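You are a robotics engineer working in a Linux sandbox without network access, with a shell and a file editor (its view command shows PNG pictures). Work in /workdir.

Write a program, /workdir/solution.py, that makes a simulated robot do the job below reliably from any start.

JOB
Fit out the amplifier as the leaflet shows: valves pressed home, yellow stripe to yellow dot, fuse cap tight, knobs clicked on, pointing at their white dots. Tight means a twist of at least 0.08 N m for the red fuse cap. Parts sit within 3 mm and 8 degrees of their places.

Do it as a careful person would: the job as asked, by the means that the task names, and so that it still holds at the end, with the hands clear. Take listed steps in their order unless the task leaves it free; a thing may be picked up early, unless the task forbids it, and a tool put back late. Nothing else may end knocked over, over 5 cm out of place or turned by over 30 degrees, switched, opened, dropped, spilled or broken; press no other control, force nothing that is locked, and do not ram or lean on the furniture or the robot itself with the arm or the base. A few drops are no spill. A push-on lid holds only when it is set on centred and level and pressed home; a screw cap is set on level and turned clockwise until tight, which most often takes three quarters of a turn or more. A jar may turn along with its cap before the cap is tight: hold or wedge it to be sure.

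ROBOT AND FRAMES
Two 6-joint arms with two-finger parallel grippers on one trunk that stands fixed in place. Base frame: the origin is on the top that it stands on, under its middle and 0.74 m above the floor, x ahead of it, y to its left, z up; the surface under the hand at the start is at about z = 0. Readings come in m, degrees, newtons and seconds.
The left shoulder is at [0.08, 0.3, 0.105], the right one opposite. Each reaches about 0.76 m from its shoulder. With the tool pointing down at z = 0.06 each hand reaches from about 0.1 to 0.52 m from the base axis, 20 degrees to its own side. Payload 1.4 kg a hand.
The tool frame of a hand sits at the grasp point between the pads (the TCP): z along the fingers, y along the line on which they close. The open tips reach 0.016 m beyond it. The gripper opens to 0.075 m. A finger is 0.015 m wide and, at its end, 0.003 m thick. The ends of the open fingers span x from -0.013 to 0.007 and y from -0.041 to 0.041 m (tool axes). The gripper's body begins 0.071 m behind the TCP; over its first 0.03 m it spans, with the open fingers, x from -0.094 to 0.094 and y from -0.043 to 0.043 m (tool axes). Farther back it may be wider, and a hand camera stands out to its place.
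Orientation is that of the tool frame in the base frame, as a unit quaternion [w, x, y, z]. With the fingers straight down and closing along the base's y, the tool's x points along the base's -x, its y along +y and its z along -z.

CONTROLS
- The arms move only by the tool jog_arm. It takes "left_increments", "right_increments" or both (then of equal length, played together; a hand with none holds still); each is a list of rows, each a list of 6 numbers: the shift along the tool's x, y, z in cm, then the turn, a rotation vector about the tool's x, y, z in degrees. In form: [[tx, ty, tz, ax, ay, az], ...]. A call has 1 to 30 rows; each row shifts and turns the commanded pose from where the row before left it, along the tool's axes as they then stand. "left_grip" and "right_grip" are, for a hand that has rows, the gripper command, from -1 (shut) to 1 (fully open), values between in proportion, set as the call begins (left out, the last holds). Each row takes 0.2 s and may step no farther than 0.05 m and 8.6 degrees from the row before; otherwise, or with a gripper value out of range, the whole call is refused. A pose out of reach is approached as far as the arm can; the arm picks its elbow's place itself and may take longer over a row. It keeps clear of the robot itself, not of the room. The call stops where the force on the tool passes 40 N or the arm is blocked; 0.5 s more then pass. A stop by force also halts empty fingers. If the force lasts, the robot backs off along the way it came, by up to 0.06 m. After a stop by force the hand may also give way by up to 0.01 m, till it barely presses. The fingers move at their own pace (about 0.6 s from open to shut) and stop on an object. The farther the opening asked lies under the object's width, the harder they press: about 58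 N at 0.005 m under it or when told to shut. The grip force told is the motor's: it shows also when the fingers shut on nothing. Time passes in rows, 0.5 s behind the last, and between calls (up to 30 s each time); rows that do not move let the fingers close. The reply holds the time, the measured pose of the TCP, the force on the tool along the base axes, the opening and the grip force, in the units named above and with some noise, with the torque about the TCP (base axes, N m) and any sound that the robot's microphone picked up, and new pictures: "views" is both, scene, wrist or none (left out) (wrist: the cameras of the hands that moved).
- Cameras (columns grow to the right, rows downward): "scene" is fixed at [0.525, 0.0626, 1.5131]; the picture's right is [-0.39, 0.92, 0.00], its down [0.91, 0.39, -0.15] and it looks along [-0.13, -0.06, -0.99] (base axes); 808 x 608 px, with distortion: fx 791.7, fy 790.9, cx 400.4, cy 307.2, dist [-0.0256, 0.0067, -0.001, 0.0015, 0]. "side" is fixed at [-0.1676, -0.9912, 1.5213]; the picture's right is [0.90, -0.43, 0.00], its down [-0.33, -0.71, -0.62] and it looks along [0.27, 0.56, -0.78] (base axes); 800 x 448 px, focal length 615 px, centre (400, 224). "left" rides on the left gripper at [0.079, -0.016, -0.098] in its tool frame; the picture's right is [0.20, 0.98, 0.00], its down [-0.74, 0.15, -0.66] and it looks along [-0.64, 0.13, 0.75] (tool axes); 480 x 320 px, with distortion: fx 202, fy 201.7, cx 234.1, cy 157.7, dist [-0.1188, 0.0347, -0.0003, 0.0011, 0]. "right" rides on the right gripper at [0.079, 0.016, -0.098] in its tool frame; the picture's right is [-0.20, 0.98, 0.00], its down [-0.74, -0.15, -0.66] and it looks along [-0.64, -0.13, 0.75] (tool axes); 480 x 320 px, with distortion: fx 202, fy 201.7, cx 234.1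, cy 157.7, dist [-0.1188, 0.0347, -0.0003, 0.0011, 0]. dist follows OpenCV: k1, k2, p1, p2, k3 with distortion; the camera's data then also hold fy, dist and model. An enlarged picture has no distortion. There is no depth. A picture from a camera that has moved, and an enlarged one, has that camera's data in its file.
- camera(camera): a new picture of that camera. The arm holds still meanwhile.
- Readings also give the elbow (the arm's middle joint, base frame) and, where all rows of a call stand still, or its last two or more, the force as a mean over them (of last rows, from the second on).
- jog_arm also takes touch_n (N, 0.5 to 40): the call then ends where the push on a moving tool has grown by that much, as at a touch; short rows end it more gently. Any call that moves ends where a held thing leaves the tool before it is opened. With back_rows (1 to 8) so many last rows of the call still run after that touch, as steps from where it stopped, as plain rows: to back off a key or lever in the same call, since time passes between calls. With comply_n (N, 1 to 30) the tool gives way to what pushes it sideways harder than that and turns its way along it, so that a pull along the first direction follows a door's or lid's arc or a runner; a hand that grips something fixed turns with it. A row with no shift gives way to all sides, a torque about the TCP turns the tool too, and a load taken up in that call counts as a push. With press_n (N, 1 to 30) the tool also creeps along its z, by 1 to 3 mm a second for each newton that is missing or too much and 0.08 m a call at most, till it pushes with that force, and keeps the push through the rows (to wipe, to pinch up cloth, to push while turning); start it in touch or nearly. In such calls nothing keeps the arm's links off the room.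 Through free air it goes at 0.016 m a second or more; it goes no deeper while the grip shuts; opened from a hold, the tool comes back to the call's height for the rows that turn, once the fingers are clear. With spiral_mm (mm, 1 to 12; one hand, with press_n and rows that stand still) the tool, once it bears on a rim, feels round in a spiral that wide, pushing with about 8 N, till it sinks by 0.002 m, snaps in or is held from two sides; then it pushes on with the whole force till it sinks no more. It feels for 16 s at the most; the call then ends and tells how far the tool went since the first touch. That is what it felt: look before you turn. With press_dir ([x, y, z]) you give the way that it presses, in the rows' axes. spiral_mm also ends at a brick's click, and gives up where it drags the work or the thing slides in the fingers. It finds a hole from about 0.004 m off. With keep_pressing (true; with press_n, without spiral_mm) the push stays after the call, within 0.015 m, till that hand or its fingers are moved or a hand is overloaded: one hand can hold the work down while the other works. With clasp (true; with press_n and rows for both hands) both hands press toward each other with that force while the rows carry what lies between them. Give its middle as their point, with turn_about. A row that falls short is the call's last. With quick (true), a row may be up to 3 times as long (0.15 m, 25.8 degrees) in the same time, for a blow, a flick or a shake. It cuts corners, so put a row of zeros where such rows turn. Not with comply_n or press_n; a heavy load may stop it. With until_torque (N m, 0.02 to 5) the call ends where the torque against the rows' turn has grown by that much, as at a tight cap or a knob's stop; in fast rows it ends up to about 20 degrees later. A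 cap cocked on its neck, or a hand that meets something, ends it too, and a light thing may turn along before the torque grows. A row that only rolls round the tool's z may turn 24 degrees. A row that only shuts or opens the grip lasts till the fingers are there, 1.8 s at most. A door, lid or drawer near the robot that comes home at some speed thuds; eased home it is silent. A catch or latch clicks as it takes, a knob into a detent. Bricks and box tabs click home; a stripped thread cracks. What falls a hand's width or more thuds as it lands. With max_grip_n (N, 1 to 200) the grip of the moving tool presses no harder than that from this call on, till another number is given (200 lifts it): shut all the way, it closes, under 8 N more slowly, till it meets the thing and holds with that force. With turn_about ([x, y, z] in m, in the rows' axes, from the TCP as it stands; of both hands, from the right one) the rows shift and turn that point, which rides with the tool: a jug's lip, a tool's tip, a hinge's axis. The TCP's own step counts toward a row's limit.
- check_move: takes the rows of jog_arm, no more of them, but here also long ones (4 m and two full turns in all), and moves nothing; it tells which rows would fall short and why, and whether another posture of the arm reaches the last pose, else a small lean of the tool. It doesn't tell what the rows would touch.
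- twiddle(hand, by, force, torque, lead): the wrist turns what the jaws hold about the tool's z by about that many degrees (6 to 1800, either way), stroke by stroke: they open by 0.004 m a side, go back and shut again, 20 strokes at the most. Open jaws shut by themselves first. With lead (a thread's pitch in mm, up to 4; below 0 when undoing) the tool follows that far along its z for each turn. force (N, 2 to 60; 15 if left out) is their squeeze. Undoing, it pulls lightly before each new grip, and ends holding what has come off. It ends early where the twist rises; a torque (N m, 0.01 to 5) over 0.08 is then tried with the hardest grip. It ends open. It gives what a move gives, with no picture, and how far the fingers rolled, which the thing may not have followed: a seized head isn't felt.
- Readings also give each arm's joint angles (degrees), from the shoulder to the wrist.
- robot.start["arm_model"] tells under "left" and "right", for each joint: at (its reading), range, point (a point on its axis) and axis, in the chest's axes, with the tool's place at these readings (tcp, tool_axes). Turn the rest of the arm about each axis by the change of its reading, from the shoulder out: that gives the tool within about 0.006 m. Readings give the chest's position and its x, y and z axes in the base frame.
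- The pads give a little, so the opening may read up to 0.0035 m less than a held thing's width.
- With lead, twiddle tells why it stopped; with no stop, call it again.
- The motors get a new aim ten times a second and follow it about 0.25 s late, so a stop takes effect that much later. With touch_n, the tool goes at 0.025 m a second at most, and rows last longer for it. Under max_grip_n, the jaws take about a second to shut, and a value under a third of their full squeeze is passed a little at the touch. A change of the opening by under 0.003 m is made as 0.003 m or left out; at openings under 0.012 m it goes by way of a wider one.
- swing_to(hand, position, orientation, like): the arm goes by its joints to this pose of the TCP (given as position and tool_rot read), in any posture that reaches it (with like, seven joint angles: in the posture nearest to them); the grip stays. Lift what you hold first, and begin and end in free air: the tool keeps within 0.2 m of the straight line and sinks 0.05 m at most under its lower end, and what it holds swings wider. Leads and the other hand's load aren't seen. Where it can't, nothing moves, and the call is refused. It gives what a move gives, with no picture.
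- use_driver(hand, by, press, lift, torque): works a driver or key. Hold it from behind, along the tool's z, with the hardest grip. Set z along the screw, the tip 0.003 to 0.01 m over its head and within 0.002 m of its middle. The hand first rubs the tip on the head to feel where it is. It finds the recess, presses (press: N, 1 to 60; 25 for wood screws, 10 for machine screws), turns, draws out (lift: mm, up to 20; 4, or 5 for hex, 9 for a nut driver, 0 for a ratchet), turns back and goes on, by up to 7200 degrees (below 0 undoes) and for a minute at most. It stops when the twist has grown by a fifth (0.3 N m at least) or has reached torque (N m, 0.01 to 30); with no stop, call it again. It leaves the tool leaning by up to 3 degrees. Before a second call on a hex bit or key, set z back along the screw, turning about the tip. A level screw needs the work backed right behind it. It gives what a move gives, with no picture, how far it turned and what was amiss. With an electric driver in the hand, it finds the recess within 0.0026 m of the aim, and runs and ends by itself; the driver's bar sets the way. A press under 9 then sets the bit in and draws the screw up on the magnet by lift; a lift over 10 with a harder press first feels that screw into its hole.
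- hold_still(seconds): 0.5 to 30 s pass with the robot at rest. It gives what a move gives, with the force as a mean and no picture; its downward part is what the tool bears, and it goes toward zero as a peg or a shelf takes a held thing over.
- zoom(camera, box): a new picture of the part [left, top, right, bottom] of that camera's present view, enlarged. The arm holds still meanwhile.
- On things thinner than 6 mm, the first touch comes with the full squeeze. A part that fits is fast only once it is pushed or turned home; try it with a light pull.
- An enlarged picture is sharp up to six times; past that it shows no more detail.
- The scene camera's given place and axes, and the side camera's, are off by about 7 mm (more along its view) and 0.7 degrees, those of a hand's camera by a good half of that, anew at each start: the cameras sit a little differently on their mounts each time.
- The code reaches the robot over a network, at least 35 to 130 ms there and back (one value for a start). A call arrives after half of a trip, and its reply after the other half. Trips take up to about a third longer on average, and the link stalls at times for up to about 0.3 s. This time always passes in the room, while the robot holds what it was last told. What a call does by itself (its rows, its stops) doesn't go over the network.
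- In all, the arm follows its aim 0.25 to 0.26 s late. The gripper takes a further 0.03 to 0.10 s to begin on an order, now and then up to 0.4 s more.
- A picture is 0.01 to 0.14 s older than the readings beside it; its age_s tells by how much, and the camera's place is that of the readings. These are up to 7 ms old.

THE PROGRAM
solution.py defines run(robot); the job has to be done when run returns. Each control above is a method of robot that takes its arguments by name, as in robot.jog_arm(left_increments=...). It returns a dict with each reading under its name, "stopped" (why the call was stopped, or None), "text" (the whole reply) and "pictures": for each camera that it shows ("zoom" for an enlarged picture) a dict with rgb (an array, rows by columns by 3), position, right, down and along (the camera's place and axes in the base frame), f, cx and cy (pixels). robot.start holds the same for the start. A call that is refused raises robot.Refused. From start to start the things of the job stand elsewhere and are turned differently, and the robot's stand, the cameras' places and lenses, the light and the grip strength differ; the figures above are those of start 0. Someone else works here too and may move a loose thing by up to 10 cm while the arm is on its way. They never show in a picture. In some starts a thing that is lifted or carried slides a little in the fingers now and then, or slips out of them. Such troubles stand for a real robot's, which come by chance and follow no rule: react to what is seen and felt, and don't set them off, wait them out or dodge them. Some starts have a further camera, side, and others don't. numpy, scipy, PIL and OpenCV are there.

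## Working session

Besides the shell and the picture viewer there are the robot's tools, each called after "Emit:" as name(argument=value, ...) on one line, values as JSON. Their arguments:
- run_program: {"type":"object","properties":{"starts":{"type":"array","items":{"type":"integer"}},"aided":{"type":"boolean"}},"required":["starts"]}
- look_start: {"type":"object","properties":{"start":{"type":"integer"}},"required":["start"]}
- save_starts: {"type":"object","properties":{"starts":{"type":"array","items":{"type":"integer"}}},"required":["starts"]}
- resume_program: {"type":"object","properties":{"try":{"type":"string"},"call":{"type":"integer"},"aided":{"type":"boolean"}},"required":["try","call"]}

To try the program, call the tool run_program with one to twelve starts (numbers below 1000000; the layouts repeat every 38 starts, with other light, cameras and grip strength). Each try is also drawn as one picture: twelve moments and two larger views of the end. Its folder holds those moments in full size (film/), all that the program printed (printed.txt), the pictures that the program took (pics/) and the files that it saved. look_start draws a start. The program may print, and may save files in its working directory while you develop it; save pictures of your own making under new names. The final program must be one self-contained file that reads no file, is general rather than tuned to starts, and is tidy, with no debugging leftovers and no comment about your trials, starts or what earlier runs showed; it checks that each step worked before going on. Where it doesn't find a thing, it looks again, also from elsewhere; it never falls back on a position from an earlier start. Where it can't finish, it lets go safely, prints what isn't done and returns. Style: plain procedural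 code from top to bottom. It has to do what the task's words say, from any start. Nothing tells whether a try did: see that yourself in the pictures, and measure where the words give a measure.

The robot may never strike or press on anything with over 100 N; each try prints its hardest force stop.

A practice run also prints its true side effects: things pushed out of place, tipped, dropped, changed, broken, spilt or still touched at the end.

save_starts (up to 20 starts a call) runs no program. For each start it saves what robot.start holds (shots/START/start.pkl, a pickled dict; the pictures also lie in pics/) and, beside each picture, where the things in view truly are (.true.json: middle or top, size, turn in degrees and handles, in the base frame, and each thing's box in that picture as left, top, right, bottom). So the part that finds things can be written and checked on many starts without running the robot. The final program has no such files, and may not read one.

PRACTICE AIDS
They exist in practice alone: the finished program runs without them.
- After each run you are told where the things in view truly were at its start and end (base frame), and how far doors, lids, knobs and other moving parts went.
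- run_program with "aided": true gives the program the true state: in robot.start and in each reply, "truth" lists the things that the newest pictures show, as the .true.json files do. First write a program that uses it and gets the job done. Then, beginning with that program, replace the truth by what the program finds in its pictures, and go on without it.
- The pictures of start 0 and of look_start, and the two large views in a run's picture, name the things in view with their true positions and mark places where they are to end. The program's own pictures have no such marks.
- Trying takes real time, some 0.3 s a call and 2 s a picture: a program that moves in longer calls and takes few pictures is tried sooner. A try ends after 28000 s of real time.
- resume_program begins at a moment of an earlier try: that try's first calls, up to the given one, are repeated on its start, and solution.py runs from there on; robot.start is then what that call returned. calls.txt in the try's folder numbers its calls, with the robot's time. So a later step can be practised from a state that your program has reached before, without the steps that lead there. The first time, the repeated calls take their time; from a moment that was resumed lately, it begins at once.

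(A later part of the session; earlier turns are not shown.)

```bash
cd /workdir; cat src/g_planning.py src/h_survey.py src/z_run.py
```

```text
# ---------------------------------------------------------------- choosing grips and places

# Ways to grip each part: at which height, how far toward the fingertips, how wide it is there (mm), and a cost.
GRIPS = {"tall": [(38, 7, 29, 0), (52, 7, 29, 0), (66, 7, 29, 0), (52, 11.5, 29, 1), (11, 11.5, 32, 1)],
         "short": [(38, 7, 28, 0), (38, 11.5, 28, 1), (11, 11.5, 32, 1)],
         "fat": [(58, 5, 44, 0), (58, 11, 44, 1), (11, 11.5, 32, 1.5)],
         "can": [(52, 7, 39, 0), (67, 7, 39, 0), (14, 7, 39, 3)],
         "fuse": [(28, 11, 6, 0), (26, 16.5, 6, 8), (26, 19.5, 6, 8), (26, 21.5, 6, 8)],
         "cap": [(19, 9, 26, 0), (13, 11, 26, 3), (7, 9, 26, 3)],
         "knob": [(12, 9, 24, 0), (9, 12, 24, 3), (6, 9, 24, 3)]}
SQUEEZE = {"tall": 50, "short": 50, "fat": 50, "can": 11, "fuse": 18, "cap": 28, "knob": 50}  # N
# Leans in degrees at which a part may be let go on the table.  From a slant a knob or a cap settles on a face.
RELEASES = {"tall": (92,), "short": (97,), "fat": (98,), "can": (90,), "fuse": (90,),
            "cap": (103, 26), "knob": (103, 26)}
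STEPS = 36
SPINS = np.arange(STEPS) * 2 * np.pi / STEPS
TILTS = np.array([0, 10, 20, 32, 45, 56, 67, 78, 90, 105, 120, 135, 148]) * DEG
MARKED = VALVES + ("knob",)  # parts whose spin matters
# How far above its seat a part first touches the chassis, and where else it may catch on the way down (mm).
LEDGES = {"tall": (13,), "short": (13,), "fat": (13,), "can": (72, 35, 14), "fuse": (18,),
          "cap": (17, 7), "knob": (12,)}


def grip_families(kind):
    """For each way to grip a part: tool poses in its frame by azimuth and tilt, the width, and the cost."""
    families = []
    for height, depth, width, cost in GRIPS[kind]:
        grips = shift(height * MM * UP) @ turn(1, np.pi + np.r_[TILTS, -TILTS[1:]]) @ shift(-depth * MM * UP)
        balls = np.vstack([finger_balls((width + 1) * MM), body_balls("left")])
        grips = grips[(solid_distance(SOLIDS[kind], carry(grips, balls[:, :3])) > balls[:, 3]).all(1)]
        families.append((turn(2, SPINS)[:, None] @ grips, width * MM, cost))
    return families


def backed_off(hand, kind, poses, grips):
    """Tool poses from which open fingers slide straight onto a part; pitched outward where the wrist needs it."""
    down, across = np.maximum(-grips[..., 2, 2], 1e-3), np.maximum(length(grips[..., :2, 2]), 1e-3)
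    over_top = (HEIGHT[kind] + 10 * MM + 6 * MM * across - carry(grips, FINGERTIP)[..., 2]) / down
    distance = np.minimum(over_top, (GRIPS[kind][0][2] / 2 + 12) * MM / across + 10 * MM)
    plain = poses @ grips @ shift(np.multiply.outer(-distance, UP))
    tip = carry(plain, FINGERTIP)
    pivot = shift(tip) @ turn(2, np.arctan2(*(tip - shoulder(hand)).T[1::-1]).T)
    pitched = pivot @ turn(1, -12 * DEG) @ inverse(pivot) @ plain
    return np.where((joints_for(hand, plain)[1] > 5 * DEG)[..., None, None], plain, pitched)


def grip_costs(hand, item, poses, grips, rise, opening):
    """How awkward it is to take or leave a part at poses with grips; infinite where it cannot be done.

    The part has to `rise` straight up, and the fingers need room to stand at an `opening`.
    Grips that are only planned need more room, as they never come out quite so.
    """
    actual = item is S.arm[hand].held and grips.ndim == 2
    least_room, least_gap = (0.7 * DEG, 0.2 * MM) if actual else (2.5 * DEG, 1.2 * MM)
    poses, grips = np.broadcast_arrays(poses, grips)
    tools = poses @ grips
    costs, able = np.full(tools.shape[:-2], np.inf), nominal_joints(hand, tools)[1] & (tools[..., 2, 2] < 0.3)
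    able &= (carry(tools, body_balls(hand)[:, :3])[..., 2] > 0.01).all(-1)
    tools, backed = tools[able], backed_off(hand, item.kind, poses[able], grips[able])
    joints, room = joints_for(hand, np.stack([tools, backed, lifted(tools, rise)]))
    room = np.minimum(room, 82 * DEG - np.abs(joints[..., 4])).min(0)
    free = np.where((room > least_room) & (np.ptp(joints, axis=0).max(-1) < 50 * DEG), np.inf, 0.0)
    things = [other for other in S.things if other is not item] + arm_things(OTHER[hand], parked(OTHER[hand]))
    for along in (0.0, 1.0, 0.5):
        left = free > least_gap
        rows = joints[0][left] + along * (joints[1][left] - joints[0][left])
        gaps = clearance(hand, rows, finger_balls(opening), things, 0.012)
        free[left] = np.minimum(free[left], gaps - 3 * MM * along)
    found = np.maximum(1.5 - room / (7 * DEG), 0) ** 2 + np.maximum(1.6 - free / (5 * MM), 0) ** 2
    for rows in joints[:2, free > least_gap]:
        found[free > least_gap] += np.clip(2 - own_gap(hand, rows, finger_balls(opening)) / 0.015, 0, 2)
    for failed in S.shunned:
        apart = np.linalg.norm((tools - failed)[:, :3], axis=1) @ [0, 1, 2, 50]
        found += 4 * np.exp(-apart ** 2)
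    costs[able] = np.where(free > least_gap, found, np.inf)
    return costs


def leaving_costs(hand, item, sites, grips, width):
    """Costs, by site, spin and grip, of setting a part down; the first site is its seat in the amplifier."""
    tilt = np.arccos(np.clip(-grips[..., 2, 2], -1, 1))
    costs = []
    for number, site in enumerate(sites):
        poses = site @ turn(2, SPINS) if grips.ndim == 2 else site
        rise = (7 + LEDGES[item.kind][0]) * MM if number == 0 else 0.02
        slant = tilt / (30 * DEG) if number == 0 else tilt / (90 * DEG) * (lean(site) < 1)
        costs.append(grip_costs(hand, item, poses, grips, rise, width + 8 * MM) + slant ** 2)
    return np.array(costs)


def table_spots(item, count):
    """Free places on the table, spread out: for each hand in turn a roomy one near the amplifier."""
    spots = lattice(np.arange(0.1, 0.5, 0.02), np.arange(-0.54, 0.55, 0.02), [0])
    others = [other for other in S.things if other is not item] + fixed_things()
    room = gap(spots[:, None] + 0.02 * UP, 0.0, others, -1.0, 0.1) - HEIGHT[item.kind] / 2
    merit, chosen = 12 * np.minimum(room, 0.04) - length(spots - S.chassis.pose[:3, 3]) - np.abs(spots[:, 1]), []
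    for hand in list(SIDE) * (count // 2):
        fit = (room > 0.022) & (np.abs(length((spots - shoulder(hand))[:, :2]) - 0.33) < 0.14)
        if fit.any():
            chosen.append(spots[fit][merit[fit].argmax()])
            room[length(spots - chosen[-1]) < 0.07] = 0
    return chosen


def resting_sites(item, choice):
    """Poses in which a part may be set down on its way: none, upright ones, or also lying ones."""
    sites = []
    if choice > 0 and item.kind in VALVES:
        others = [other for other in solid_things(item) if other.kind not in HOLES]
        sites += [hole for hole in holes() if overlap("can", hole, others) < 0]
    elif choice > 0 and item.kind == "fuse":
        sites += [block.pose @ shift(FUSE_HOLE - 14 * MM * UP) for block in S.things if block.kind == "small block"]
    elif choice > 0:
        sites += [shift(spot) for spot in table_spots(item, 6)]
    if choice > 1:
        sites += [shift(spot + 2 * MM * UP) @ turn(2, angle) @ resting(item.kind, tilt * DEG)
                  for spot in table_spots(item, 6) for angle in SPINS[::6] for tilt in RELEASES[item.kind]]
    return sites


def prospects(item, seat, choice):
    """Sites for a part, and the costs of the rest of its way: from each site and spin, and from each grip.

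    A valve is seated only once its stripe has shown plainly, in the hand or standing in a block, and any other
    part only once it has stood upright.  So the costs by hand and grip come twice: sure of the part, and unsure.
    """
    sites, families = [seat] + resting_sites(item, choice), grip_families(item.kind)
    costs = np.concatenate([np.stack([leaving_costs(hand, item, sites, grips, width) + cost / 2 for hand in SIDE], 1)
                            for grips, width, cost in families], -1).astype(np.float32)
    doubled = np.concatenate([costs, costs], 2)
    spun = [doubled[:, :, k:k + STEPS] for k in range(STEPS)]  # spin, site, hand, azimuth, tilt
    remaining = np.full((len(sites), STEPS), np.inf, np.float32)
    remaining[0, :1 if item.kind in MARKED else STEPS] = 0
    seating = np.min([some[0] + rest for some, rest in zip(spun, remaining[0])], 0)
    cameras = carry(np.concatenate([grips for grips, _, _ in families], 1), S.arm["left"].mount[:3, 3] * [1, 0, 1])
    in_hand = (unit(cameras - np.array([16, 0, 11]) * MM)[..., 0] > 0.33) & (item.kind in VALVES)
    toward = [unit(shoulder(nearer_first(site[:3, 3])[0]) - site[:3, 3]) for site in sites]
    on_site = np.array([(((site @ turn(2, SPINS))[:, :3, 0] @ way > 0.3) | (item.kind not in VALVES)) & (lean(site) < 1)
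                        for site, way in zip(sites, toward)])
    for _ in range(5):
        detour = np.min([(some[1:] + rest[1:, None, None, None]).min(0, initial=np.inf)
                         for some, rest in zip(spun, remaining.T)], 0)
        sure = np.minimum(detour, seating)
        unsure = np.where(in_hand, sure, detour)
        for spin, some in enumerate(spun):
            onward = np.where(on_site[1:, spin, None, None, None], sure, unsure)
            remaining[1:, spin] = 3 + (some[1:] + onward).min((1, 2, 3))
    return SimpleNamespace(sites=sites, remaining=remaining, seating=seating, sure=sure, unsure=unsure)


def nearer_first(point):
    return sorted(SIDE, key=lambda hand: length(point - shoulder(hand)))


PLAYS = (7 * MM, 3.5 * MM)  # room on either side between the open fingers and a part


def taking_costs(item, pose):
    """Costs, by play, hand, azimuth and tilt, of taking a part up from a pose."""
    families = grip_families(item.kind)
    return np.array([[np.hstack([grip_costs(hand, item, pose, grips, 0.022, width + 2 * play) + cost / 2
                                 for grips, width, cost in families]) + (play < 5 * MM) for hand in SIDE]
                     for play in PLAYS])


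def room_round(item, poses):
    """The gap that a part would have to other things at each of these poses."""
    balls, others = part_balls(item.kind), [other for other in S.things if other is not item] + fixed_things()
    return gap(carry(poses, balls[:, :3]), balls[:, 3], others, -1.0)


def new_route(cost, item, seat, hand, grip, width, opening, direct=False, skew=np.eye(4)):
    """How a part is to be taken: `direct` if straight to its seat; the closing fingers move it by `skew`."""
    return SimpleNamespace(cost=cost, item=item, seat=seat, hand=hand, grip=grip, width=width, opening=opening,
                           direct=direct, skew=skew, fallen=item.kind not in VALVES and lean(item.pose) > 1, tries=0)


def plan(item, seat):
    """The first grip on the cheapest way to a part's seat, with set-downs and new grips where needed."""
    taking = taking_costs(item, item.pose)
    known = lean(item.pose) < 1 and (item.mark == "exact" or item.kind not in VALVES)
    if not np.isfinite(taking).any():
        return None
    for choice in range(3):
        ahead = prospects(item, seat, choice)
        total = taking + np.minimum(ahead.sure if known else ahead.unsure, 60)  # with no way in sight, move it anyhow
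        if total.min() < taking.min() + 4 + 7 * choice:
            break
    play, hand, azimuth, tilt = best = np.unravel_index(total.argmin(), total.shape)
    grip, width = [(grip, width) for grips, width, _ in grip_families(item.kind) for grip in grips[azimuth]][tilt]
    return new_route(total.min(), item, seat, list(SIDE)[hand], grip, width, width + 2 * PLAYS[play],
                     direct=known and ahead.seating[best[1:]] <= ahead.sure[best[1:]])


def plan_askew(item, seat):
    """A grip that comes down askew or off centre on a wedged lying part; the closing fingers draw it in."""
    across, routes = unit(np.cross(UP, item.pose[:3, 2])), []
    least_room = min(room_round(item, item.pose[None])[0], 0) - 2 * MM
    for (grips, width, extra), (height, *_) in zip(grip_families(item.kind), GRIPS[item.kind]):
        pivot = carry(item.pose, height * MM * UP)
        for angle, aside in lattice(np.arange(-40, 41, 10) * DEG, np.arange(-14, 15, 7) * MM):
            pose = shift(pivot + aside * across) @ turn(2, angle) @ shift(-pivot) @ item.pose
            level = grips[np.abs((pose @ grips)[..., 2, 1]) < 0.36]
            opening = min((width + 26 * MM * abs(np.sin(angle))) / np.cos(angle) + 2 * abs(aside) + 7 * MM, 0.075)
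            if not len(level) or room_round(item, pose[None])[0] < least_room:
                continue
            for hand in SIDE:  # with a stand-in, the open fingers have to clear the part itself as well
                costs = grip_costs(hand, stand_in(item), pose, level, 0.022, opening)
                cost = costs.min() + extra / 2 + (angle / (20 * DEG)) ** 2 + (aside / 0.01) ** 2
                routes.append(new_route(cost, item, seat, hand, level[costs.argmin()], width, opening,
                                        skew=inverse(item.pose) @ pose))
    return min(routes, key=lambda route: route.cost, default=None)


def cradles(item):
    """Tool poses, in a lying part's frame, in which half open fingertips rest on it; with the opening and a cost."""
    for height, width in sorted({(height * MM, width * MM) for height, _, width, _ in GRIPS[item.kind]}):
        for part, cost in ((0.75, 0.0), (0.5, 1.0)):
            roll, slant, flip = lattice(np.arange(-30, 31, 10) * DEG, np.arange(-60, 61, 15) * DEG, (0, np.pi)).T
            outward = np.sqrt(1 - part ** 2) * width / 2 + 6 * MM * np.abs(np.sin(slant))
            tips = np.outer(outward, [1, 0, 0]) + height * UP
            grips = (turn(2, np.arctan2(*item.pose[2, 1::-1]) + roll) @ shift(tips) @ turn(1, slant - np.pi / 2)
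                     @ turn(2, flip) @ shift(-FINGERTIP))
            yield grips, part * width, cost + (roll / (25 * DEG)) ** 2 + (slant / (60 * DEG)) ** 2


def plan_drag(item):
    """A way to drag a lying part over the table to where the fingers get round it."""
    directions = turn(2, SPINS + heading(item.pose @ turn(1, -np.pi / 2)))[:, None, :3, 0]
    moves = np.arange(0, 0.14, 0.012)[:, None] * directions
    poses = shift(moves) @ item.pose
    room = room_round(item, poses)
    ways = np.where(np.minimum.accumulate(room, 1) > min(room[0, 0], 2 * MM) - 2 * MM, length(moves) / 0.04, np.inf)
    options = []
    for hand in SIDE:
        for grips, opening, extra in cradles(item):
            costs = grip_costs(hand, item, item.pose, grips, 0.01, opening) + extra
            options += [(costs[k], hand, grips[k], opening, extra[k]) for k in np.flatnonzero(costs < np.inf)]
    options = sorted(options, key=lambda option: option[0])[:12]
    if not options:
        return None
    along = np.array([np.maximum.accumulate(grip_costs(hand, item, poses, grip, 0.01, opening), 1) + more
                      for _, hand, grip, opening, more in options])
    totals, tried = along.min(0) + ways + np.maximum(3 - room / (8 * MM), 0) ** 2, []
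    totals[:, :2] = np.inf
    while np.isfinite(totals).any() and len(tried) < 10:
        way, step = np.unravel_index(totals.argmin(), totals.shape)
< truncated lines 250-299 >
...short": "short valve", "fat": "fat valve", "can": "screening can", "fuse": "fuse",
         "cap": "fuse cap", "knob": "knob"}


def seats():
    """The parts' kinds and seats, in the chassis frame, in the order of the leaflet's steps."""
    valves = zip(["tall"] * 4 + ["fat"] + ["short"] * 2, shift(SOCKETS) @ turn(2, -np.pi / 2))
    cans = [("can", shift([x, y, PLATE])) for x, y, _ in SOCKETS[5:]]
    fuse = [("fuse", shift(HOLDER - 18 * MM * UP)), ("cap", shift(HOLDER - 7 * MM * UP))]
    knobs = [("knob", shift(shaft - 12 * MM * UP) @ turn(2, np.pi / 2)) for shaft in SHAFTS]
    return list(valves) + cans + fuse + knobs


# ---------------------------------------------------------------- taking stock

PARTS = [kind for kind in STOCK if kind not in HOLES]
BELIEF = dict.fromkeys(PARTS, 0.36) | {"can": 0.45, "tall": 0.38}  # the least score of a part that is truly there
BELIEF_LYING = BELIEF | {"can": 0.51, "tall": 0.46, "short": 0.46}  # much else on a table looks like a lying part


def close_look(hand, item):
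    return look(hand, around(corners(item), 8 * MM))


def forget(item):
    S.things, S.last_seen = [other for other in S.things if other is not item], item.pose[:3, 3]
    S.strayed.add(item.kind)


def refute(item):
    """Forget a thing that was never there, and do not find it there again."""
    S.things = [other for other in S.things if other is not item]
    S.ghosts.append(item)


def lookouts(target, distances, flattest):
    """A hand, the nearer if it can, and safe joint readings from which its camera sees a point."""
    for count, farther, enough in ((6000, 0.0, 20), (30000, 0.08, 20), (30000, 0.16, 1)):
        for hand in nearer_first(target):
            balls, things = load_balls(hand), S.things + arm_things(OTHER[hand], parked(OTHER[hand]))
            choices = viewpoints(hand, target, (distances[0], distances[1] + farther), flattest, count, 20 * DEG)
            choices = choices[lowest(hand, choices, balls) > HEADROOM][:300]
            choices = choices[clearance(hand, choices, balls, things) > 0.03]
            if len(choices) >= enough:
                park(OTHER[hand])
                return hand, choices
    return None, None


def likelihood(item):
    """What speaks for a part's kind besides the pictures; over wood a black base may pass for the fat valve's brown."""
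    wanted = sum(other.kind == item.kind for other in solid_things(item)) < STOCK[item.kind]
    return 0.08 * wanted - 0.06 * (item.kind == "fat")


def identify(item, views, height):
    """Fit a part to close views, as another kind of valve or the other way up if that suits them better."""
    trials, strayed = [stand_in(item)], item.kind in S.strayed and not item.home
    if item.kind in VALVES and not tipped(item.pose) and not item.handled:
        trials = [stand_in(item, kind=kind) for kind in VALVES]
    elif item.kind == "can" and strayed:
        trials.append(stand_in(item, pose=reversed_pose("can", item.pose)))
    scores = [refit(trial, views, 2 * MM, height + slack(item) * (len(views) > 1)) for trial in trials]
    best = np.argmax([score + likelihood(trial) for score, trial in zip(scores, trials)])
    item.kind, item.pose = trials[best].kind, trials[best].pose
    item.scores = scores  # dev
    if (item.kind in BORES and strayed and turn_right_way(item, views)) or scores[best] <= 0.6:
        return settle(item, views, 2.5 * MM, height + slack(item))
    return scores[best]


def inspect(item, height=0.0):
    """Look at a part from side after side till its kind, pose and mark are known; forget it if it is not there.

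    Returns how well the pictures agree with it.  A doubt of its `height` may be given.
    """
    lies = tipped(item.pose)
    hand, choices = lookouts(middle(item), (0.2, 0.32), (65 if lies or item.kind in VALVES else 45) * DEG)
    if not hand:
        if not item.home:
            refute(item)
        return 0.0
    if lies and item.kind not in VALVES:  # its ends tell which way round it lies
        band = carry(item.pose, rings(1, [-8, HEIGHT[item.kind] / MM + 8]))
    else:
        band = carry(item.pose, rings(SOLIDS[item.kind][0][2] / MM + 2, [11 if item.kind in VALVES else 17], 24))
    rays = unit(hand_camera(hand, choices)[:, None, :3, 3] - band)
    steps = band[:, None] + rays[:, :, None] * np.geomspace(3 * MM, 0.12, 12)[:, None]
    shown = np.maximum((rays * unit(band - band.mean(0))).sum(-1), 0) ** 0.5
    shown *= gap(steps, 0.0, solid_things(item), 0.0, 0.0) > -MM
    seen, views = np.zeros(len(band)), []
    while len(views) < 4:
        weights = np.r_[1 + 20 * (item.mark == "rough"), np.ones(len(band) - 1)]  # the stripe should be at the first
        best = (np.maximum(shown - seen, 0) @ weights - 0.7 * length(choices - S.arm[hand].aim)).argmax()
        seen = np.maximum(seen, shown[best])
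        travel(hand, choices[best])
        views.append(look(hand, around(corners(item), 0.02)))
        score = identify(item, views, height)
        before = item.pose
        found = item.kind in MARKED and any([measure_spin(item, view) for view in views])
        steps = -round(heading(inverse(before) @ item.pose) / (15 * DEG))
        shown, seen = np.roll(shown, steps, 1), np.roll(seen, steps)
        to_see = shown[:, 0].max() > 0.6 > seen[0] if item.mark == "rough" else (shown - seen).max() > 0.5
        belief = (BELIEF_LYING if lies else BELIEF)[item.kind]
        enough = len(views) > max(lies, score < 0.5, 2 * (BELIEF[item.kind] - 0.05 < score < max(belief, 0.48)))
        if enough and (item.kind not in MARKED or item.mark == "exact" or not to_see or score < belief):
            break
    if not found and (item.mark == "unseen" or seen[0] > 0.6):
        hidden = ndimage.gaussian_filter1d(seen, 3, mode="wrap").argmin()
        item.pose, item.mark = item.pose @ turn(2, hidden * 15 * DEG), "unseen"
    log('inspect', item.kind, len(views), [round(v, 2) for v in item.scores], round(score, 2), item.mark, getattr(item, 'profile', 0), getattr(item, 'signs', ''), versus(item, views[-1]))  # dev
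    keep_views('insp', views if score < 0.45 or 0.2 < lean(item.pose) < (1.2 if item.kind in VALVES else 4) else [], item)  # dev
    item.checked = True
    if score < belief and not item.home:
        refute(item)
    return score


def scan(views):
    """Add the missing things that these views show."""
    first = not hasattr(S, 'scanned'); S.scanned = True  # dev
    find(views, HOLES, 0.4)
    find_in_holes(views, 0.6)  # first, as a standing valve may pass for one that lies along the line of sight
    find(views, PARTS, 0.5)
    find_in_holes(views, 0.25)
    find(views, PARTS, 0.38, odd=True)
    keep_views('scan', views if first or views[0].camera != 'scene' else [])  # dev
    log('scan', views[0].camera, ' '.join('%s%d' % (item.kind[:2], 100 * getattr(item, 'score', 0)) for item in S.things if item.kind in PARTS and not item.checked), 'missing', [kind for kind in STOCK if missing(kind)])  # dev


def inspect_new():
    new = [item for item in S.things if item.kind in PARTS and not item.checked]
    for item in sorted(new, key=lambda item: -item.pose[1, 3]):
        inspect(item)


def overview(swing=125):
    """Take stock with the scene camera, the arms out of the way, and look closely at what is new; returns the view."""
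    for hand in SIDE:
        park(hand, swing)
    views = [look("scene")]
    for hand in filter(lambda hand: S.arm[hand].held, SIDE):
        S.arm[hand].held.pose = held_pose(hand)
    for item in solid_things(*(arm.held for arm in S.arm.values())):
        if item.kind in STOCK and not item.home and in_sight(views[0], corners(item), solid_things(item)).mean() > 0.5:
            trial = stand_in(item)
            score = refit(trial, [closer(views, item)], 1.5 * MM)
            if score < 0.3 or length(middle(trial) - middle(item)) > 6 * MM:
                log('gone', item.kind, round(score, 2), length(middle(trial) - middle(item)) * 1000, versus(item))  # dev
                forget(item)
    scan(views)
    if swing == 125:
        map_clutter(views[0])
    inspect_new()
    return views[0]


def survey(kinds):
    """Take stock; while things of these kinds are missing, look again from elsewhere."""
    view = overview()
    if any(map(missing, kinds)):
        overview(50)
    spots = lattice(np.arange(0.08, 0.66, 0.18), np.arange(-0.6, 0.65, 0.2), [0.02])
    things = solid_things() + fixed_things()
    hidden = np.array([1 - in_sight(view, spot + rings(60, [0]), things).mean() for spot in spots])
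    for spot in [S.last_seen * [1, 1, 0.5], *spots[np.argsort(length(spots - S.last_seen) - 0.4 * hidden)]]:
        hand, choices = lookouts(spot, (0.3, 0.4), 45 * DEG) if any(map(missing, kinds)) else (None, None)
        if hand:
            travel(hand, choices[length(choices - S.arm[hand].aim).argmin()])
            scan([look(hand)])
            inspect_new()
    if any(map(missing, kinds)):
        S.ghosts, S.strayed = [], S.strayed | set(filter(missing, kinds))
    map_clutter(view)


def draw_back(hand):
    """Get a hand clear after a setback, and see whether it still holds its part."""
    arm = S.arm[hand]
    if arm.held:
        send(hand, [arm.aim] * 4)
        if not holds(hand, arm.route.width - 3 * MM):
            log('LOST', arm.held.kind)  # dev
            forget(arm.held)
            arm.held = None
    if arm.refuge is not None and length((tool(hand) - arm.refuge)[:3, 3]) > 6 * MM:
        refuge, arm.refuge = arm.refuge, None
        glide(hand, refuge)


def loose(kind):
    return [item for item in S.things if item.kind == kind and not item.home]


def urgency(item):
    """A leaning valve may topple, and a standing one is in the way of those that lie."""
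    return np.interp(lean(item.pose) / DEG, (5, 12, 45, 80), (0, 2, 2, -2))


def bring_out(route):
    """Lay a wedged part down in the open, and find it anew: an askew grip leaves its pose in doubt."""
    pick_up(route)
    hand, pose = route.hand, any_place(route)
    travel(hand, nearest_joints(hand, lifted(pose, 0.02) @ inverse(S.arm[hand].hold)))
    set_aside(hand, pose, route.width + 12 * MM, True)
    forget(route.item)
    survey([route.item.kind])


def fetch(kind, seat):
    """Take up one of the loose parts of a kind; a wedged one is first lifted or dragged clear."""
    inspect_new()
    if not loose(kind):
        raise Setback(f"no {NAMES[kind]} is to be seen")
    options = [(taking_costs(item, item.pose).min(), item) for item in loose(kind)]
    for cost, item in sorted(options, key=lambda option: option[0] / 2 - urgency(option[1])):
        if cost > (4.5 if item.drags < 2 else 99) and abs(item.pose[2, 2]) < 0.35:
            askew, aside = plan_askew(item, seat), plan_drag(item)
            log('=== wedged', kind, 'cost %.1f' % cost, 'askew', askew and askew.cost, 'drag', aside and aside.cost, 'at', middle(item) * 100)  # dev
            if askew and askew.cost < min(cost, aside.cost + 2 * item.drags if aside else np.inf):
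                log('=== askew', askew.hand, to_vector(askew.skew) * np.repeat([1000, 1 / DEG], 3), (item.pose @ askew.skew @ askew.grip)[:3, 2], askew.opening * 1000, askew.width * 1000)  # dev
                return bring_out(askew)
            if aside and aside.cost < 2 * cost:
                log('=== drag', aside.hand, aside.move * 1000, (item.pose @ aside.grip)[:3, 2], aside.opening * 1000)  # dev
                return drag(aside)
        route = plan(item, seat)
        if route:
            log('=== leg', kind, route.hand, 'cost %.1f' % route.cost, 'at', middle(item) * 100, 'lean', round(lean(item.pose) / DEG), item.mark, 'tilt', round(180 - lean(route.grip) / DEG), 'h', round(carry(route.grip, 7 * MM * UP)[2] * 1000), 'open', round(route.opening * 1000), 't', round(S.reply['t']))  # dev
            pick_up(route)
            return measure_hold(route.hand)
    for item in loose(kind):  # to be found and measured anew
        forget(item)
    raise Setback(f"no {NAMES[kind]} can be reached")


def fitted(kind, seat):
    return next((item for item in S.things
                 if item.home and item.kind == kind and length((item.pose - seat)[:2, 3]) < 5 * MM), None)


def fit_part(kind, seat):
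    """Bring one part of a kind to a seat, with new grips where needed and a new look round after each setback."""
    setbacks, upset = 0, False
    for _ in range(24):
        try:
            if upset:
                for hand in SIDE:
                    draw_back(hand)
                survey([kind])
                upset = False
            checkpoint('leg')  # dev
            holding = [arm.route for arm in S.arm.values() if arm.held]
            if holding:
                put_down(holding[0])
            elif not fitted(kind, seat):
                fetch(kind, seat)
            elif kind == "cap" and not S.tight:
                screw_on(fitted(kind, seat))
            else:
                return
        except TROUBLES as trouble:
            log('SETBACK', str(trouble)[:150], '' if isinstance(trouble, Setback) else traceback.format_exc())  # dev
            setbacks, upset = setbacks + (1 if loose(kind) or fitted(kind, seat) else 2), True
            if setbacks > PATIENCE:
                raise
            report(f"{trouble}; looking again")
    raise Setback(f"no grip takes the {NAMES[kind]} to its seat")


def persist(step, *arguments):
    """Do a step of the preparation; after a setback draw back and begin it anew."""
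    for _ in range(2):
        try:
            return step(*arguments)
        except TROUBLES as trouble:
            log('SETBACK', str(trouble)[:150], '' if isinstance(trouble, Setback) else traceback.format_exc())  # dev
            report(f"{trouble}; trying again")
            for hand in SIDE:
                draw_back(hand)
    return step(*arguments)


def prepare():
    """Clear the view, fix the frame, calibrate both arms and take stock."""
    for hand in SIDE:
        stand_clear(hand)
    persist(find_chassis)
    for hand in SIDE:
        persist(calibrate, hand)
        persist(park, hand)
    checkpoint('cal')  # dev
    persist(survey, STOCK)


def withdraw(hand):
    """Put down what a hand still holds, and park it."""
    arm = S.arm[hand]
    for _ in range(4):
        try:
            draw_back(hand)
            if arm.held:
                arm.route.tries = max(arm.route.tries, 2)
                put_down(arm.route)
            return park(hand)
        except TROUBLES as trouble:
            report(trouble)


def run(robot):
    set_up(robot)
    steps = seats()
    try:
        prepare()
        while steps:
            kind, seat = steps[0]
            fit_part(kind, S.chassis.pose @ seat)
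            report(f"fitted a {NAMES[kind]}")
            steps.pop(0)
    except TROUBLES as trouble:
        report(f"stopped, as {trouble}. Not fitted: {', '.join(NAMES[kind] for kind, _ in steps)}.")
    for hand in SIDE:
        withdraw(hand)
```

```bash
cd /workdir; cat src/i_handling.py
```

```text
# ---------------------------------------------------------------- taking and leaving parts

def held_pose(hand):
    return tool(hand) @ S.arm[hand].hold


def uphill(hand):
    """The turn about the tool's y axis that brings its z axis nearest to straight up."""
    return np.arctan2(*tool(hand)[2, [0, 2]])


def fit_hold(hand, view):
    """The held part's pose in a picture, and whether it has slid.

    The picture tells little of depth, so the part stays as it was gripped unless it has plainly sunk or swung.
    """
    arm, kind, frame = S.arm[hand], S.arm[hand].held.kind, tool_at(hand, view.joints)

    def fit(upward, drop, pivot, doubts):
        level = turn(1, upward)
        slide = level @ shift(-drop * MM * UP) @ turn(1, pivot * DEG) @ inverse(level)
        start = thing(kind, frame @ slide @ arm.gripped)
        return fit_outline(start, [view], frame @ level, np.repeat([MM, DEG], 3) * doubts, solid_things(arm.held))

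    stood = lean(turn(1, -arm.upward) @ arm.gripped) < 20 * DEG
    firm, score = fit(arm.upward, 0, 0, (1.2, 0.7, 0.05, 1, 0.7 if stood else 2, 1))
    options = [(score, firm)]
    hidden = gap(toward_eye(view, corners(arm.held)), 0.0, solid_things(arm.held), -1.0, 0.0) < -MM
    if hidden.mean() < 0.3 and kind != "fuse":  # a finger's edge may pass for a fuse
        for upward, drop in lattice((arm.upward, uphill(hand)), np.arange(4, 0.3 * HEIGHT[kind] / MM, 7)):
            pose, found = fit(upward, drop, 0, (1, 0.7, 2.5, 1, 1.5, 1))
            far = length((pose - firm)[:3, 3]) > min(4 * MM, HEIGHT[kind] / 7)
            options.append((found / (1.1 if kind in VALVES else 1.2) * (far and found > 0.45), pose))
        for pivot in (0,) if max(found for found, _ in options) > 0.55 else (0, -20, 20, -40, 40):
            pose, found = fit(arm.upward, 0, pivot, (4, 0.7, 4, 1, 9, 1))
            options.append((found / (1.3 if kind in VALVES else 1.55) * (found > 0.45), pose))
    best = np.argmax([found for found, _ in options])
    S.scores = round(score, 2), round(max([found for found, _ in options[1:]] or [0]), 2), best  # dev
    return options[best][1], best > 0


def measure_hold(hand):
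    """Look how the part sits in the fingers."""
    arm, item = S.arm[hand], S.arm[hand].held
    if not holds(hand, arm.route.width - 3 * MM):
        raise Setback(f"the {NAMES[item.kind]} has slipped from the fingers")
    item.pose = held_pose(hand)
    view = look(hand, around(corners(item), 0.014))
    frame, (item.pose, has_slid) = tool_at(hand, view.joints), fit_hold(hand, view)
    log('hold', *S.scores[:2], 'apart %d' % S.scores[2], 'SLID' * bool(has_slid), 'moved', (inverse(frame) @ item.pose - arm.gripped)[:3, 3] * 1000, to_vector(inverse(frame) @ item.pose @ inverse(arm.gripped))[3:] / DEG, 'w %.1f' % (arm.opening * 1000), versus(item, view))  # dev
    if item.kind in MARKED:
        before, known = item.pose, item.kind == "knob" and item.mark == "exact"
        measure_spin(item, view)
        log('  spin', item.mark, item.profile)  # dev
        change = heading(inverse(before) @ item.pose)
        if known and abs(change) < 8 * DEG:  # a pointer shows less well in the hand than on the table
            item.pose = before @ turn(2, 0.35 * change)
    arm.hold = inverse(frame) @ item.pose
    arm.gripped = arm.hold if has_slid else arm.gripped @ turn(2, heading(inverse(arm.gripped) @ arm.hold))


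def holds(hand, width):
    """Whether the fingers stand as far apart as something of this width would keep them."""
    return S.arm[hand].opening > max(width - 7 * MM, 2 * MM)


def reach_for(hand, item, grip, opening):
    """Bring the open fingers round a part, after a last look at it."""
    park(OTHER[hand])
    if opening < S.arm[hand].asked:
        set_jaws(hand, opening)
    S.shunned.append(item.pose @ grip)  # till it has worked
    travel(hand, nearest_joints(hand, backed_off(hand, item.kind, item.pose, grip)))
    set_jaws(hand, opening)
    expected, view = middle(item), close_look(hand, item)
    score = refit(item, [view], 1 * MM, slack(item))
    trial = stand_in(item)
    if score < 0.55 and (wider := settle(trial, [view], 1.5 * MM, slack(item))) > score + 0.08:
        item.pose, score = trial.pose, wider
    log('reach', item.kind, hand, round(score, 2), (middle(item) - expected) * 1000, versus(item, view))  # dev
    if score < 0.3 or length(middle(item) - expected) > 8 * MM:
        raise Setback(f"the {NAMES[item.kind]} is not where it was")
    ready, grasp = backed_off(hand, item.kind, item.pose, grip), item.pose @ grip
    for pose in [ready] + list(between(ready, grasp, 0.02)):
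        glide(hand, pose)
        miss = steer(hand, pose, FINGERTIP / 2, 1 * MM)
        if miss > 3 * MM:
            raise Setback(f"something is in the fingers' way, {miss / MM:.0f} mm off")
    S.shunned.pop()


def shut(hand, item, width):
    """Close the fingers on a part and check that they hold it."""
    arm, opening = S.arm[hand], S.arm[hand].asked
    set_jaws(hand, 0.0, SQUEEZE[item.kind])
    send(hand, [arm.aim] * 2)
    if not holds(hand, width) or arm.opening > width + 4 * MM:
        log('  shut at', arm.opening * 1000)  # dev
        if arm.opening < 2 * MM and not tipped(item.pose):
            refute(item)
        S.shunned.append(tool(hand))
        set_jaws(hand, opening)
        raise Setback(f"the fingers did not close on the {NAMES[item.kind]}")


def pick_up(route):
    hand, item, arm = route.hand, route.item, S.arm[route.hand]
    item.checked = False
    reach_for(hand, item, route.skew @ route.grip, route.opening)
    if item.kind == "fuse" and tipped(item.pose):  # so thin that the fingertips have to touch down beside it
        bias = arm.aim - joints_for(hand, tool(hand))[0]
        send(hand, [bearing(hand, lifted(tool(hand), -3 * MM), FINGERTIP, 1) + bias] * 3, 0.12)
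    shut(hand, item, route.width)
    if item.mark == "exact" and lean(item.pose) > 1:  # closing fingers may roll a lying valve
        item.mark = "rough"
    arm.held, arm.hold, item.pose = item, inverse(route.grip), item.pose @ route.skew
    item.checked = item.handled = True
    arm.hold[[0, 2], 3] = (inverse(tool(hand)) @ item.pose)[[0, 2], 3]
    arm.gripped, arm.upward = arm.hold, uphill(hand)
    arm.refuge, arm.route = lifted(tool(hand), 0.022), route
    glide(hand, arm.refuge)


def drag(route):
    """Rest the fingertips on a lying part and draw it over the table."""
    hand, item, arm = route.hand, route.item, S.arm[route.hand]
    item.checked, item.drags = False, item.drags + 1
    reach_for(hand, item, inverse(item.pose) @ lifted(item.pose @ route.grip, 5 * MM), route.opening)
    start, item.mark = item.pose @ route.grip, "unseen"
    bias = arm.aim - joints_for(hand, lifted(start, 5 * MM))[0]
    arm.refuge, lead = None, np.zeros(3)
    for part in [*np.linspace(0, 1, int(length(route.move) / 0.02) + 2), 1, 1]:
        wanted = shift(part * route.move) @ start
        send(hand, [bearing(hand, shift(lead - 2 * MM * UP) @ wanted, FINGERTIP, 5) + bias] * 2, 0.12)
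        behind = carry(wanted, FINGERTIP) - carry(tool(hand), FINGERTIP)
        log('  dragging', round(part, 2), behind * 1000, S.reply[hand + '_force'])  # dev
        if behind[2] > 8 * MM:  # the fingertips have slid off
            break
        lead = lead + 0.7 * behind * [1, 1, 0]
        lead = unit(lead) * min(length(lead), 0.025)
    log('  dragged', route.move * 1000, (tool(hand) - start)[:3, 3] * 1000, S.reply[hand + '_force'])  # dev
    item.pose = shift((tool(hand) - start)[:3, 3] * [1, 1, 0]) @ item.pose
    relax(hand)
    set_jaws(hand, route.opening + 6 * MM)
    glide(hand, lifted(tool(hand), 0.012))
    S.shunned.append(start)  # in case that the part has not come along


def hover(hand, pose):
    """Bring the held part to a pose, and note how far the joints' aim has to lead them for that."""
    arm, target = S.arm[hand], pose @ inverse(S.arm[hand].hold)
    glide(hand, target)
    steer(hand, target, arm.hold[:3, 3])
    arm.bias = arm.aim - joints_for(hand, target)[0]


def aim_for(hand, pose, force=0.0):
    """The joint aim with which the held part, held up at a pose, presses down with a force."""
    arm = S.arm[hand]
    return bearing(hand, pose @ inverse(arm.hold), arm.hold[:3, 3], force) + arm.bias


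def offset(hand, pose):
    return (held_pose(hand) - pose)[:3, 3]


def tap(hand, pose, depth, force, first=()):
    """Lower the held part from just over a pose to some depth under it, adding a light force."""
    steps = ((4 * MM, 0), (4 * MM, 0), (-depth / 2, 0), (-depth, force), (-depth, force))
    send(hand, [*first] + [aim_for(hand, lifted(pose, height), push) for height, push in steps], 0.12)


def feel_height(hand, goal, ledge):
    """Touch down beside the way in to learn how low the held part truly hangs.

    The picture of the hold leaves its depth in doubt, so most of a small error lies along the line of sight.
    A large one means that the part has sunk in the fingers.
    """
    arm = S.arm[hand]
    beside = shift(-(11 if arm.held.kind == "cap" else 8) * MM * S.chassis.pose[:3, 1]) @ lifted(goal, ledge)
    hover(hand, lifted(beside, 6 * MM))
    for lower in (0.0, 4 * MM, 8 * MM):
        tap(hand, lifted(beside, -lower), 3 * MM, 4)
        error = offset(hand, beside)[2] + 0.5 * MM
        log('  felt', offset(hand, beside) * 1000, S.reply[hand + '_force'])  # dev
        if error > -4 * MM - lower:
            break
    else:
        raise Setback(f"the {NAMES[arm.held.kind]} does not touch down")
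    ray, small = unit(held_pose(hand)[:3, 3] - camera_pose(hand)[:3, 3]), abs(error) < 4 * MM
    change = -error * np.r_[small * ray[:2] * ray[2] / (ray[2] ** 2 + 0.3), 1]
    log('  change', change * 1000, round(ray[2], 2))  # dev
    send(hand, [aim_for(hand, lifted(beside, error + 5 * MM))] * 3, 0.12)
    arm.gripped = arm.hold = shift(change @ tool(hand)[:3, :3]) @ (arm.hold if small else arm.gripped)
    arm.upward = uphill(hand)
    if not small:
        measure_hold(hand)


def seek(hand, goal, ledge, play):
    """Tap round about, at the likeliest place first, till the held part sinks past a ledge.

    Returns the goal, moved sideways to where the part went in.  A part with much `play` is lowered deep but
    without force, as force makes the arm give way sideways where nothing holds it.
    """
    depth, force = (3 * MM, 4) if play < 2 * MM else (7.5 * MM, 0)
    hover(hand, lifted(goal, ledge + 4 * MM))
    places = lattice(*[np.arange(-14, 15) * play / 3] * 2, [0])
    odds = (1 + (0.6 * length(places) / play) ** 2) ** -2.5
    near = np.exp(-(length(places[:, None] - places) / play) ** 4)
    drift, aims = np.zeros(3), []
    for _ in range(20):
        target = places[(near @ odds).argmax()]
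        tap(hand, shift(target - drift) @ lifted(goal, ledge), depth, force, aims)
        reached = offset(hand, goal) * [1, 1, 0]
        log('  tap', round(ledge * 1000), target[:2] * 1000, offset(hand, goal) * 1000, S.reply[hand + '_force'])  # dev
        if 1.5 * MM < ledge - offset(hand, goal)[2] <= 3 * MM:  # half way in, held back by friction
            sink(hand, shift(reached) @ goal, ledge - depth - MM, 2 * force or 2)
        if ledge - offset(hand, goal)[2] > 3 * MM:
            return shift(reached if force else target) @ goal
        drift += 0.4 * (reached - target)
        odds *= 1 - 0.8 * np.exp(-(length(places - reached) / play) ** 4)
        aims = [aim_for(hand, shift(reached) @ lifted(goal, ledge + 5 * MM))]
    send(hand, aims, 0.12)
    raise Setback(f"the {NAMES[S.arm[hand].held.kind]} does not go in")


def sink(hand, goal, height, force):
    """Press the held part lightly toward a height over its goal; returns the height that it gets to."""
    send(hand, [aim_for(hand, lifted(goal, height), force)] * 2, 0.12)
    log('  sink', round(height * 1000), force, offset(hand, goal) * 1000, S.reply[hand + '_force'], S.reply.get('heard', ''))  # dev
    return offset(hand, goal)[2]


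def relax(hand):
    send(hand, [S.arm[hand].joints] * 2, 0.3)


def can_turn(hand, pose):
    """Whether the arm has room to turn the held part to this pose."""
    arm = S.arm[hand]
    joints, room = joints_for(hand, pose @ inverse(arm.hold))
    return (room > DEG and abs(joints[4]) < 84 * DEG
            and clearance(hand, joints[None], finger_balls(arm.opening), obstacles(hand))[0] > 0)


def find_key(hand, goal):
    """Turn a valve to and fro till the key of its spigot drops into the slot; returns the goal as then turned."""
    for angle in (0, 8, -8, -16, 16, 24, -24, -32, 32):
        tried = goal @ turn(2, angle * DEG)
        if (not angle or can_turn(hand, tried)) and sink(hand, tried, 5 * MM, 9) < 6.8 * MM:
            return tried
    S.arm[hand].held.mark = "unseen"
    raise Setback("the valve's key does not find its slot")


def centre_key(hand, goal):
    """Turn a valve lightly within its key's play; if the slot stops it early, returns the goal in the slot's middle."""
    angles = [angle for angle in (11, -11, 18, -18, 25, -25) if can_turn(hand, goal @ turn(2, angle * DEG))]
    for angle in angles[:2] if angles[:2] == [11, -11] else angles:
        tried, way = goal @ turn(2, angle * DEG), np.sign(angle)
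        sink(hand, tried, 5 * MM, 3)
        lag = way * heading(inverse(held_pose(hand)) @ tried)
        log('  key', angle, lag / DEG, S.reply[hand + '_torque'][2])  # dev
        if lag > 1.7 * DEG:
            middle_of_slot = tried @ turn(2, -way * (lag + KEY_PLAY))
            return middle_of_slot if can_turn(hand, middle_of_slot) else goal
    return goal


def press_home(hand, goal):
    """Give a valve or a knob a firm push, harder if need be, till it snaps home."""
    free = sink(hand, goal, 5 * MM * (S.arm[hand].held.kind in VALVES), 9)
    for force in (20, 25, 30, 35):
        light, firm = (aim_for(hand, lifted(goal, offset(hand, goal)[2]), push) for push in (9, force))
        with suppress(Setback):  # the robot may end a hard push by itself
            send(hand, [light, firm, firm, firm, light])
        relax(hand)
        log('  relaxed', force, S.clicked, offset(hand, goal) * 1000, to_vector(inverse(goal) @ held_pose(hand))[3:] / DEG)  # dev
        if S.clicked or offset(hand, goal)[2] < free - 3 * MM:
            return
    raise Setback(f"the {NAMES[S.arm[hand].held.kind]} does not snap home")


def let_go(hand, opening, pose):
    """Open the fingers and draw them off the part, which stays at a pose."""
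    arm, item = S.arm[hand], S.arm[hand].held
    relax(hand)
    set_jaws(hand, opening)
    arm.refuge = backed_off(hand, item.kind, held_pose(hand), inverse(arm.hold))
    arm.held, item.pose = None, pose
    glide(hand, arm.refuge)


def carry_over(hand, pose, height):
    """Take the held part to some height over a pose; returns whether it is then still held as was thought."""
    arm = S.arm[hand]
    log('put', arm.held.kind, pose[:3, 3] * 1000, 'lean', round(lean(pose) / DEG), 'tilt', round(180 - lean(arm.hold) / DEG))  # dev
    travel(hand, nearest_joints(hand, lifted(pose, height) @ inverse(arm.hold)))
    before = arm.hold
    measure_hold(hand)
    change = to_vector(arm.hold @ inverse(before))
    return length(change[:3]) < 5 * MM and length(change[3:]) < 6 * DEG


def set_aside(hand, pose, opening, regardless):
    """Leave the held part in a hole of a block or on the table; if `regardless`, even where it stops short."""
    item, block = S.arm[hand].held, in_block(S.arm[hand].held.kind, pose)
    if block:
        trial, view = stand_in(block), look(hand)
        score = refit(trial, [view], 1.5 * MM)
        log('  block', round(score, 2), round(colour_match(trial, [view]), 2), (trial.pose @ inverse(block.pose) @ pose - pose)[:3, 3] * 1000, versus(trial, view))  # dev
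        if score < 0.18 and colour_match(block, [view]) < 0.25:
            raise Setback(f"the {block.kind} is not where it was")
        if score > 0.4:
            pose, block.pose = trial.pose @ inverse(block.pose) @ pose, trial.pose
        pose = seek(hand, pose, 13.5 * MM, 3 * MM)
    else:
        hover(hand, lifted(pose, 5 * MM))
    if sink(hand, pose, 0.0, 2.5) > 11 * MM and not regardless:
        raise Setback(f"the {NAMES[item.kind]} does not go down")
    item.checked = item.kind in VALVES and item.mark == "exact" and lean(pose) < 1 and not regardless
    let_go(hand, opening, shift(offset(hand, pose) * [1, 1, 0]) @ pose)
    if item.kind in BORES:
        way, tilt = np.arctan2(*pose[1::-1, 2]), round(lean(pose) / (90 * DEG)) * 90 * DEG
        item.pose, item.mark = shift(middle(item) * [1, 1, 0]) @ turn(2, way) @ resting(item.kind, tilt), "unseen"


def insert(hand, seat, opening):
    """Fit the held part into its seat, let go, and check that it is there."""
    item, goal = S.arm[hand].held, seat
    ledges, S.clicked = np.array(LEDGES[item.kind]) * MM, False
    if item.kind not in ("can", "fuse"):
        feel_height(hand, seat, ledges[0])
    if item.kind in ("cap", "can"):  # it passes the fuse or the glass with room to spare
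        hover(hand, lifted(seat, ledges[0] + 4 * MM))
        ledges = ledges[1:]
    for ledge in ledges:
        goal = seek(hand, goal, ledge, (2 if item.kind == "can" else 1.5) * MM)
    if item.kind in VALVES:
        goal = centre_key(hand, find_key(hand, goal))
    elif all(sink(hand, goal, -3 * MM, force) > 0.55 * ledges[-1] for force in (0, 3)):
        raise Setback(f"the {NAMES[item.kind]} does not go down")
    if item.kind in MARKED:
        press_home(hand, goal)
    seat, item.home = lifted(seat, -4 * MM * (item.kind == "fuse")), True
    let_go(hand, opening, seat)
    view = close_look(hand, item)
    score = refit(item, [view], (1.2 if item.kind in VALVES else 0.7) * MM, 2 * MM)
    if item.kind == "knob":
        measure_spin(item, view)
    error = to_vector(inverse(seat) @ item.pose)
    log('seated', round(score, 2), error * np.repeat([1000, 1 / DEG], 3), item.kind == 'knob' and item.profile, versus(item, view))  # dev
    if score < 0.4 or abs(error[2]) > 3 * MM or abs(error[5]) > 5 * DEG:
        item.pose = seat
        score = inspect(item, 2 * MM)
        error = to_vector(inverse(seat) @ item.pose)
        log('  again', error * np.repeat([1000, 1 / DEG], 3))  # dev
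    allowed = (8 if S.clicked else 4) * MM  # a snap tells the depth better than a picture does
    if score < 0.25 or abs(error[2]) > allowed or (item.kind == "knob" and abs(error[5]) > 6 * DEG):
        item.home = item.checked = False
        raise Setback(f"the {NAMES[item.kind]} is not in its seat")
    item.pose = seat


def put_down(route):
    """Leave the held part in its seat if this grip allows, else where a better grip can be had."""
    route.tries += 1
    pose, seated = choose_place(route)
    if route.direct and not seated:
        S.shunned.append(route.seat @ route.grip)
        route.direct = False
    S.shunned.append(pose @ inverse(S.arm[route.hand].hold))
    if not carry_over(route.hand, pose, (LEDGES[route.item.kind][0] + 7 if seated else 20) * MM):
        log('  hold changed')  # dev
        route.tries -= 0.75  # the place is chosen anew
    elif seated:
        insert(route.hand, pose, route.width + 8 * MM)
    else:
        set_aside(route.hand, pose, route.width + 8 * MM, route.tries > 3)
    S.shunned.pop()


def stroke_for(cap):
    """The hand and the longest run of grips through which it can turn the cap clockwise."""
    grips, width, _ = grip_families("cap")[0]
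    lowest_place, strokes = lifted(cap.pose, HOLDER_TOP - 7 * MM - THREAD - cap.pose[2, 3]), []
    for hand in SIDE:
        costs = grip_costs(hand, cap, lowest_place, grips, THREAD, width + 9 * MM)
        for tilt, first in np.ndindex(grips.shape[1], STEPS):
            azimuths = (first - np.arange(16)) % STEPS
            along = costs[azimuths, tilt]
            for count in range(3, np.isfinite(np.cumsum(along)).sum() + 1):
                merit = np.log(count - 1.5) - 0.3 * along[:count].max() - 2 * grips[0, tilt, 2, 2]
                strokes.append((merit, hand, grips[azimuths[:count], tilt]))
    if not strokes:
        raise Setback("there is no room to turn the fuse cap")
    return max(strokes, key=lambda stroke: stroke[0])[1:]


def twist(hand, poses):
    """Turn the gripped cap through these tool poses; returns how far the hand lags and which torque it meets."""
    try:
        send(hand, [bearing(hand, pose, FINGERTIP / 2, 2) for pose in [*poses, poses[-1]]], 0.7)
    except Setback:
        return np.array([np.pi, 0.0])
    log('  lag', round(to_vector(tool(hand) @ inverse(poses[-1]))[5] / DEG, 2), S.reply[hand + '_torque'], S.reply[hand + '_grasp_force'])  # dev
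    return np.array([to_vector(tool(hand) @ inverse(poses[-1]))[5], S.reply[hand + "_torque"][2]])


def screw_on(cap):
    """Turn the cap, stroke by stroke, till it has stood against the fingers' twist in three grips running."""
    hand, grips = stroke_for(cap)
    width, seat = GRIPS["cap"][0][2] * MM, S.chassis.pose @ shift(HOLDER - 7 * MM * UP)
    reach_for(hand, cap, grips[0], width + 9 * MM)
    log('stroke', hand, 10 * (len(grips) - 1), 'tilt', np.arccos(-grips[0, 2, 2]) / DEG)  # dev
    place, turned, stands, readings = cap.pose, 0, 0, [np.zeros(2)] * 3
    while stands < 3 and turned < 1800:
        poses = lifted(place, seat[2, 3] - place[2, 3] - min((turned + 60) / 360 * LEAD, THREAD)) @ grips
        steer(hand, poses[0], FINGERTIP / 2, 1 * MM)
        shut(hand, cap, width)
        for steps in np.array_split(np.arange(1, len(grips)), (len(grips) + 2) // 4):
            readings.append(twist(hand, poses[steps]))
            stands = (stands + 1) * (readings[-1] - np.percentile(readings, 35, 0) > [1 * DEG, 0.13]).any()
            turned += 10 * len(steps)
            if stands:
                break
        log('  turned', turned, stands)  # dev
        set_jaws(hand, width + 9 * MM)
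        send(hand, joints_for(hand, poses[[*range(steps[-1], 0, -2), 0, 0]])[0], 0.8)
    glide(hand, backed_off(hand, "cap", place, grips[0]))
    cap.pose, view = lifted(place, seat[2, 3] - place[2, 3] - THREAD), close_look(hand, cap)
    refit(cap, [view], 0.7 * MM, 2 * MM)
    log('screwed', (cap.pose - seat)[:3, 3] * 1000, versus(cap, view))  # dev
    if stands < 3 or cap.pose[2, 3] > seat[2, 3] - THREAD / 2:
        raise Setback("the fuse cap is not tight")
    S.tight = True
```

```bash
cd /workdir; for s in 314 316 319; do echo "== $s"; tail -n 40 runs/054_start$s/printed.txt | cut -c1-200; done; ls runs/054_start316
```

```text
== 314
518 s: fitted a tall valve
682 s: fitted a tall valve
795 s: fitted a tall valve
983 s: fitted a tall valve
1101 s: the fat valve does not snap home; looking again
1194 s: fitted a fat valve
1254 s: fitted a short valve
1312 s: no short valve is to be seen; looking again
1374 s: the left arm stopped: stopped in row 5 (left hand): the held thing left the tool; the commanded pose is now the measured one; looking again
1604 s: no short valve is to be seen; looking again
1849 s: no short valve is to be seen; looking again
2071 s: stopped, as no short valve is to be seen. Not fitted: short valve, screening can, screening can, fuse, fuse cap, knob, knob, knob.
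== 316
311 s: fitted a tall valve
463 s: fitted a tall valve
582 s: fitted a tall valve
693 s: fitted a tall valve
756 s: fitted a fat valve
828 s: fitted a short valve
1026 s: fitted a short valve
1073 s: fitted a screening can
1120 s: fitted a screening can
1162 s: the fuse does not go down; looking again
1201 s: the fuse does not go down; looking again
1278 s: the fuse does not go in; looking again
1321 s: the fuse is not where it was; looking again
1418 s: something is in the fingers' way, 7 mm off; looking again
1420 s: the left arm stopped: stopped in row 4 (left hand): the held thing left the tool; the commanded pose is now the measured one; looking again
1495 s: the fingers did not close on the fuse; looking again
1563 s: stopped, as the fuse is not where it was. Not fitted: fuse, fuse cap, knob, knob, knob.
== 319
289 s: fitted a tall valve
989 s: stopped, as no grip takes the tall valve to its seat. Not fitted: tall valve, tall valve, tall valve, fat valve, short valve, short valve, screening can, screening can, fuse, fuse cap, knob, kn
calls.txt
film
film.png
pics
printed.txt
solution.py
```

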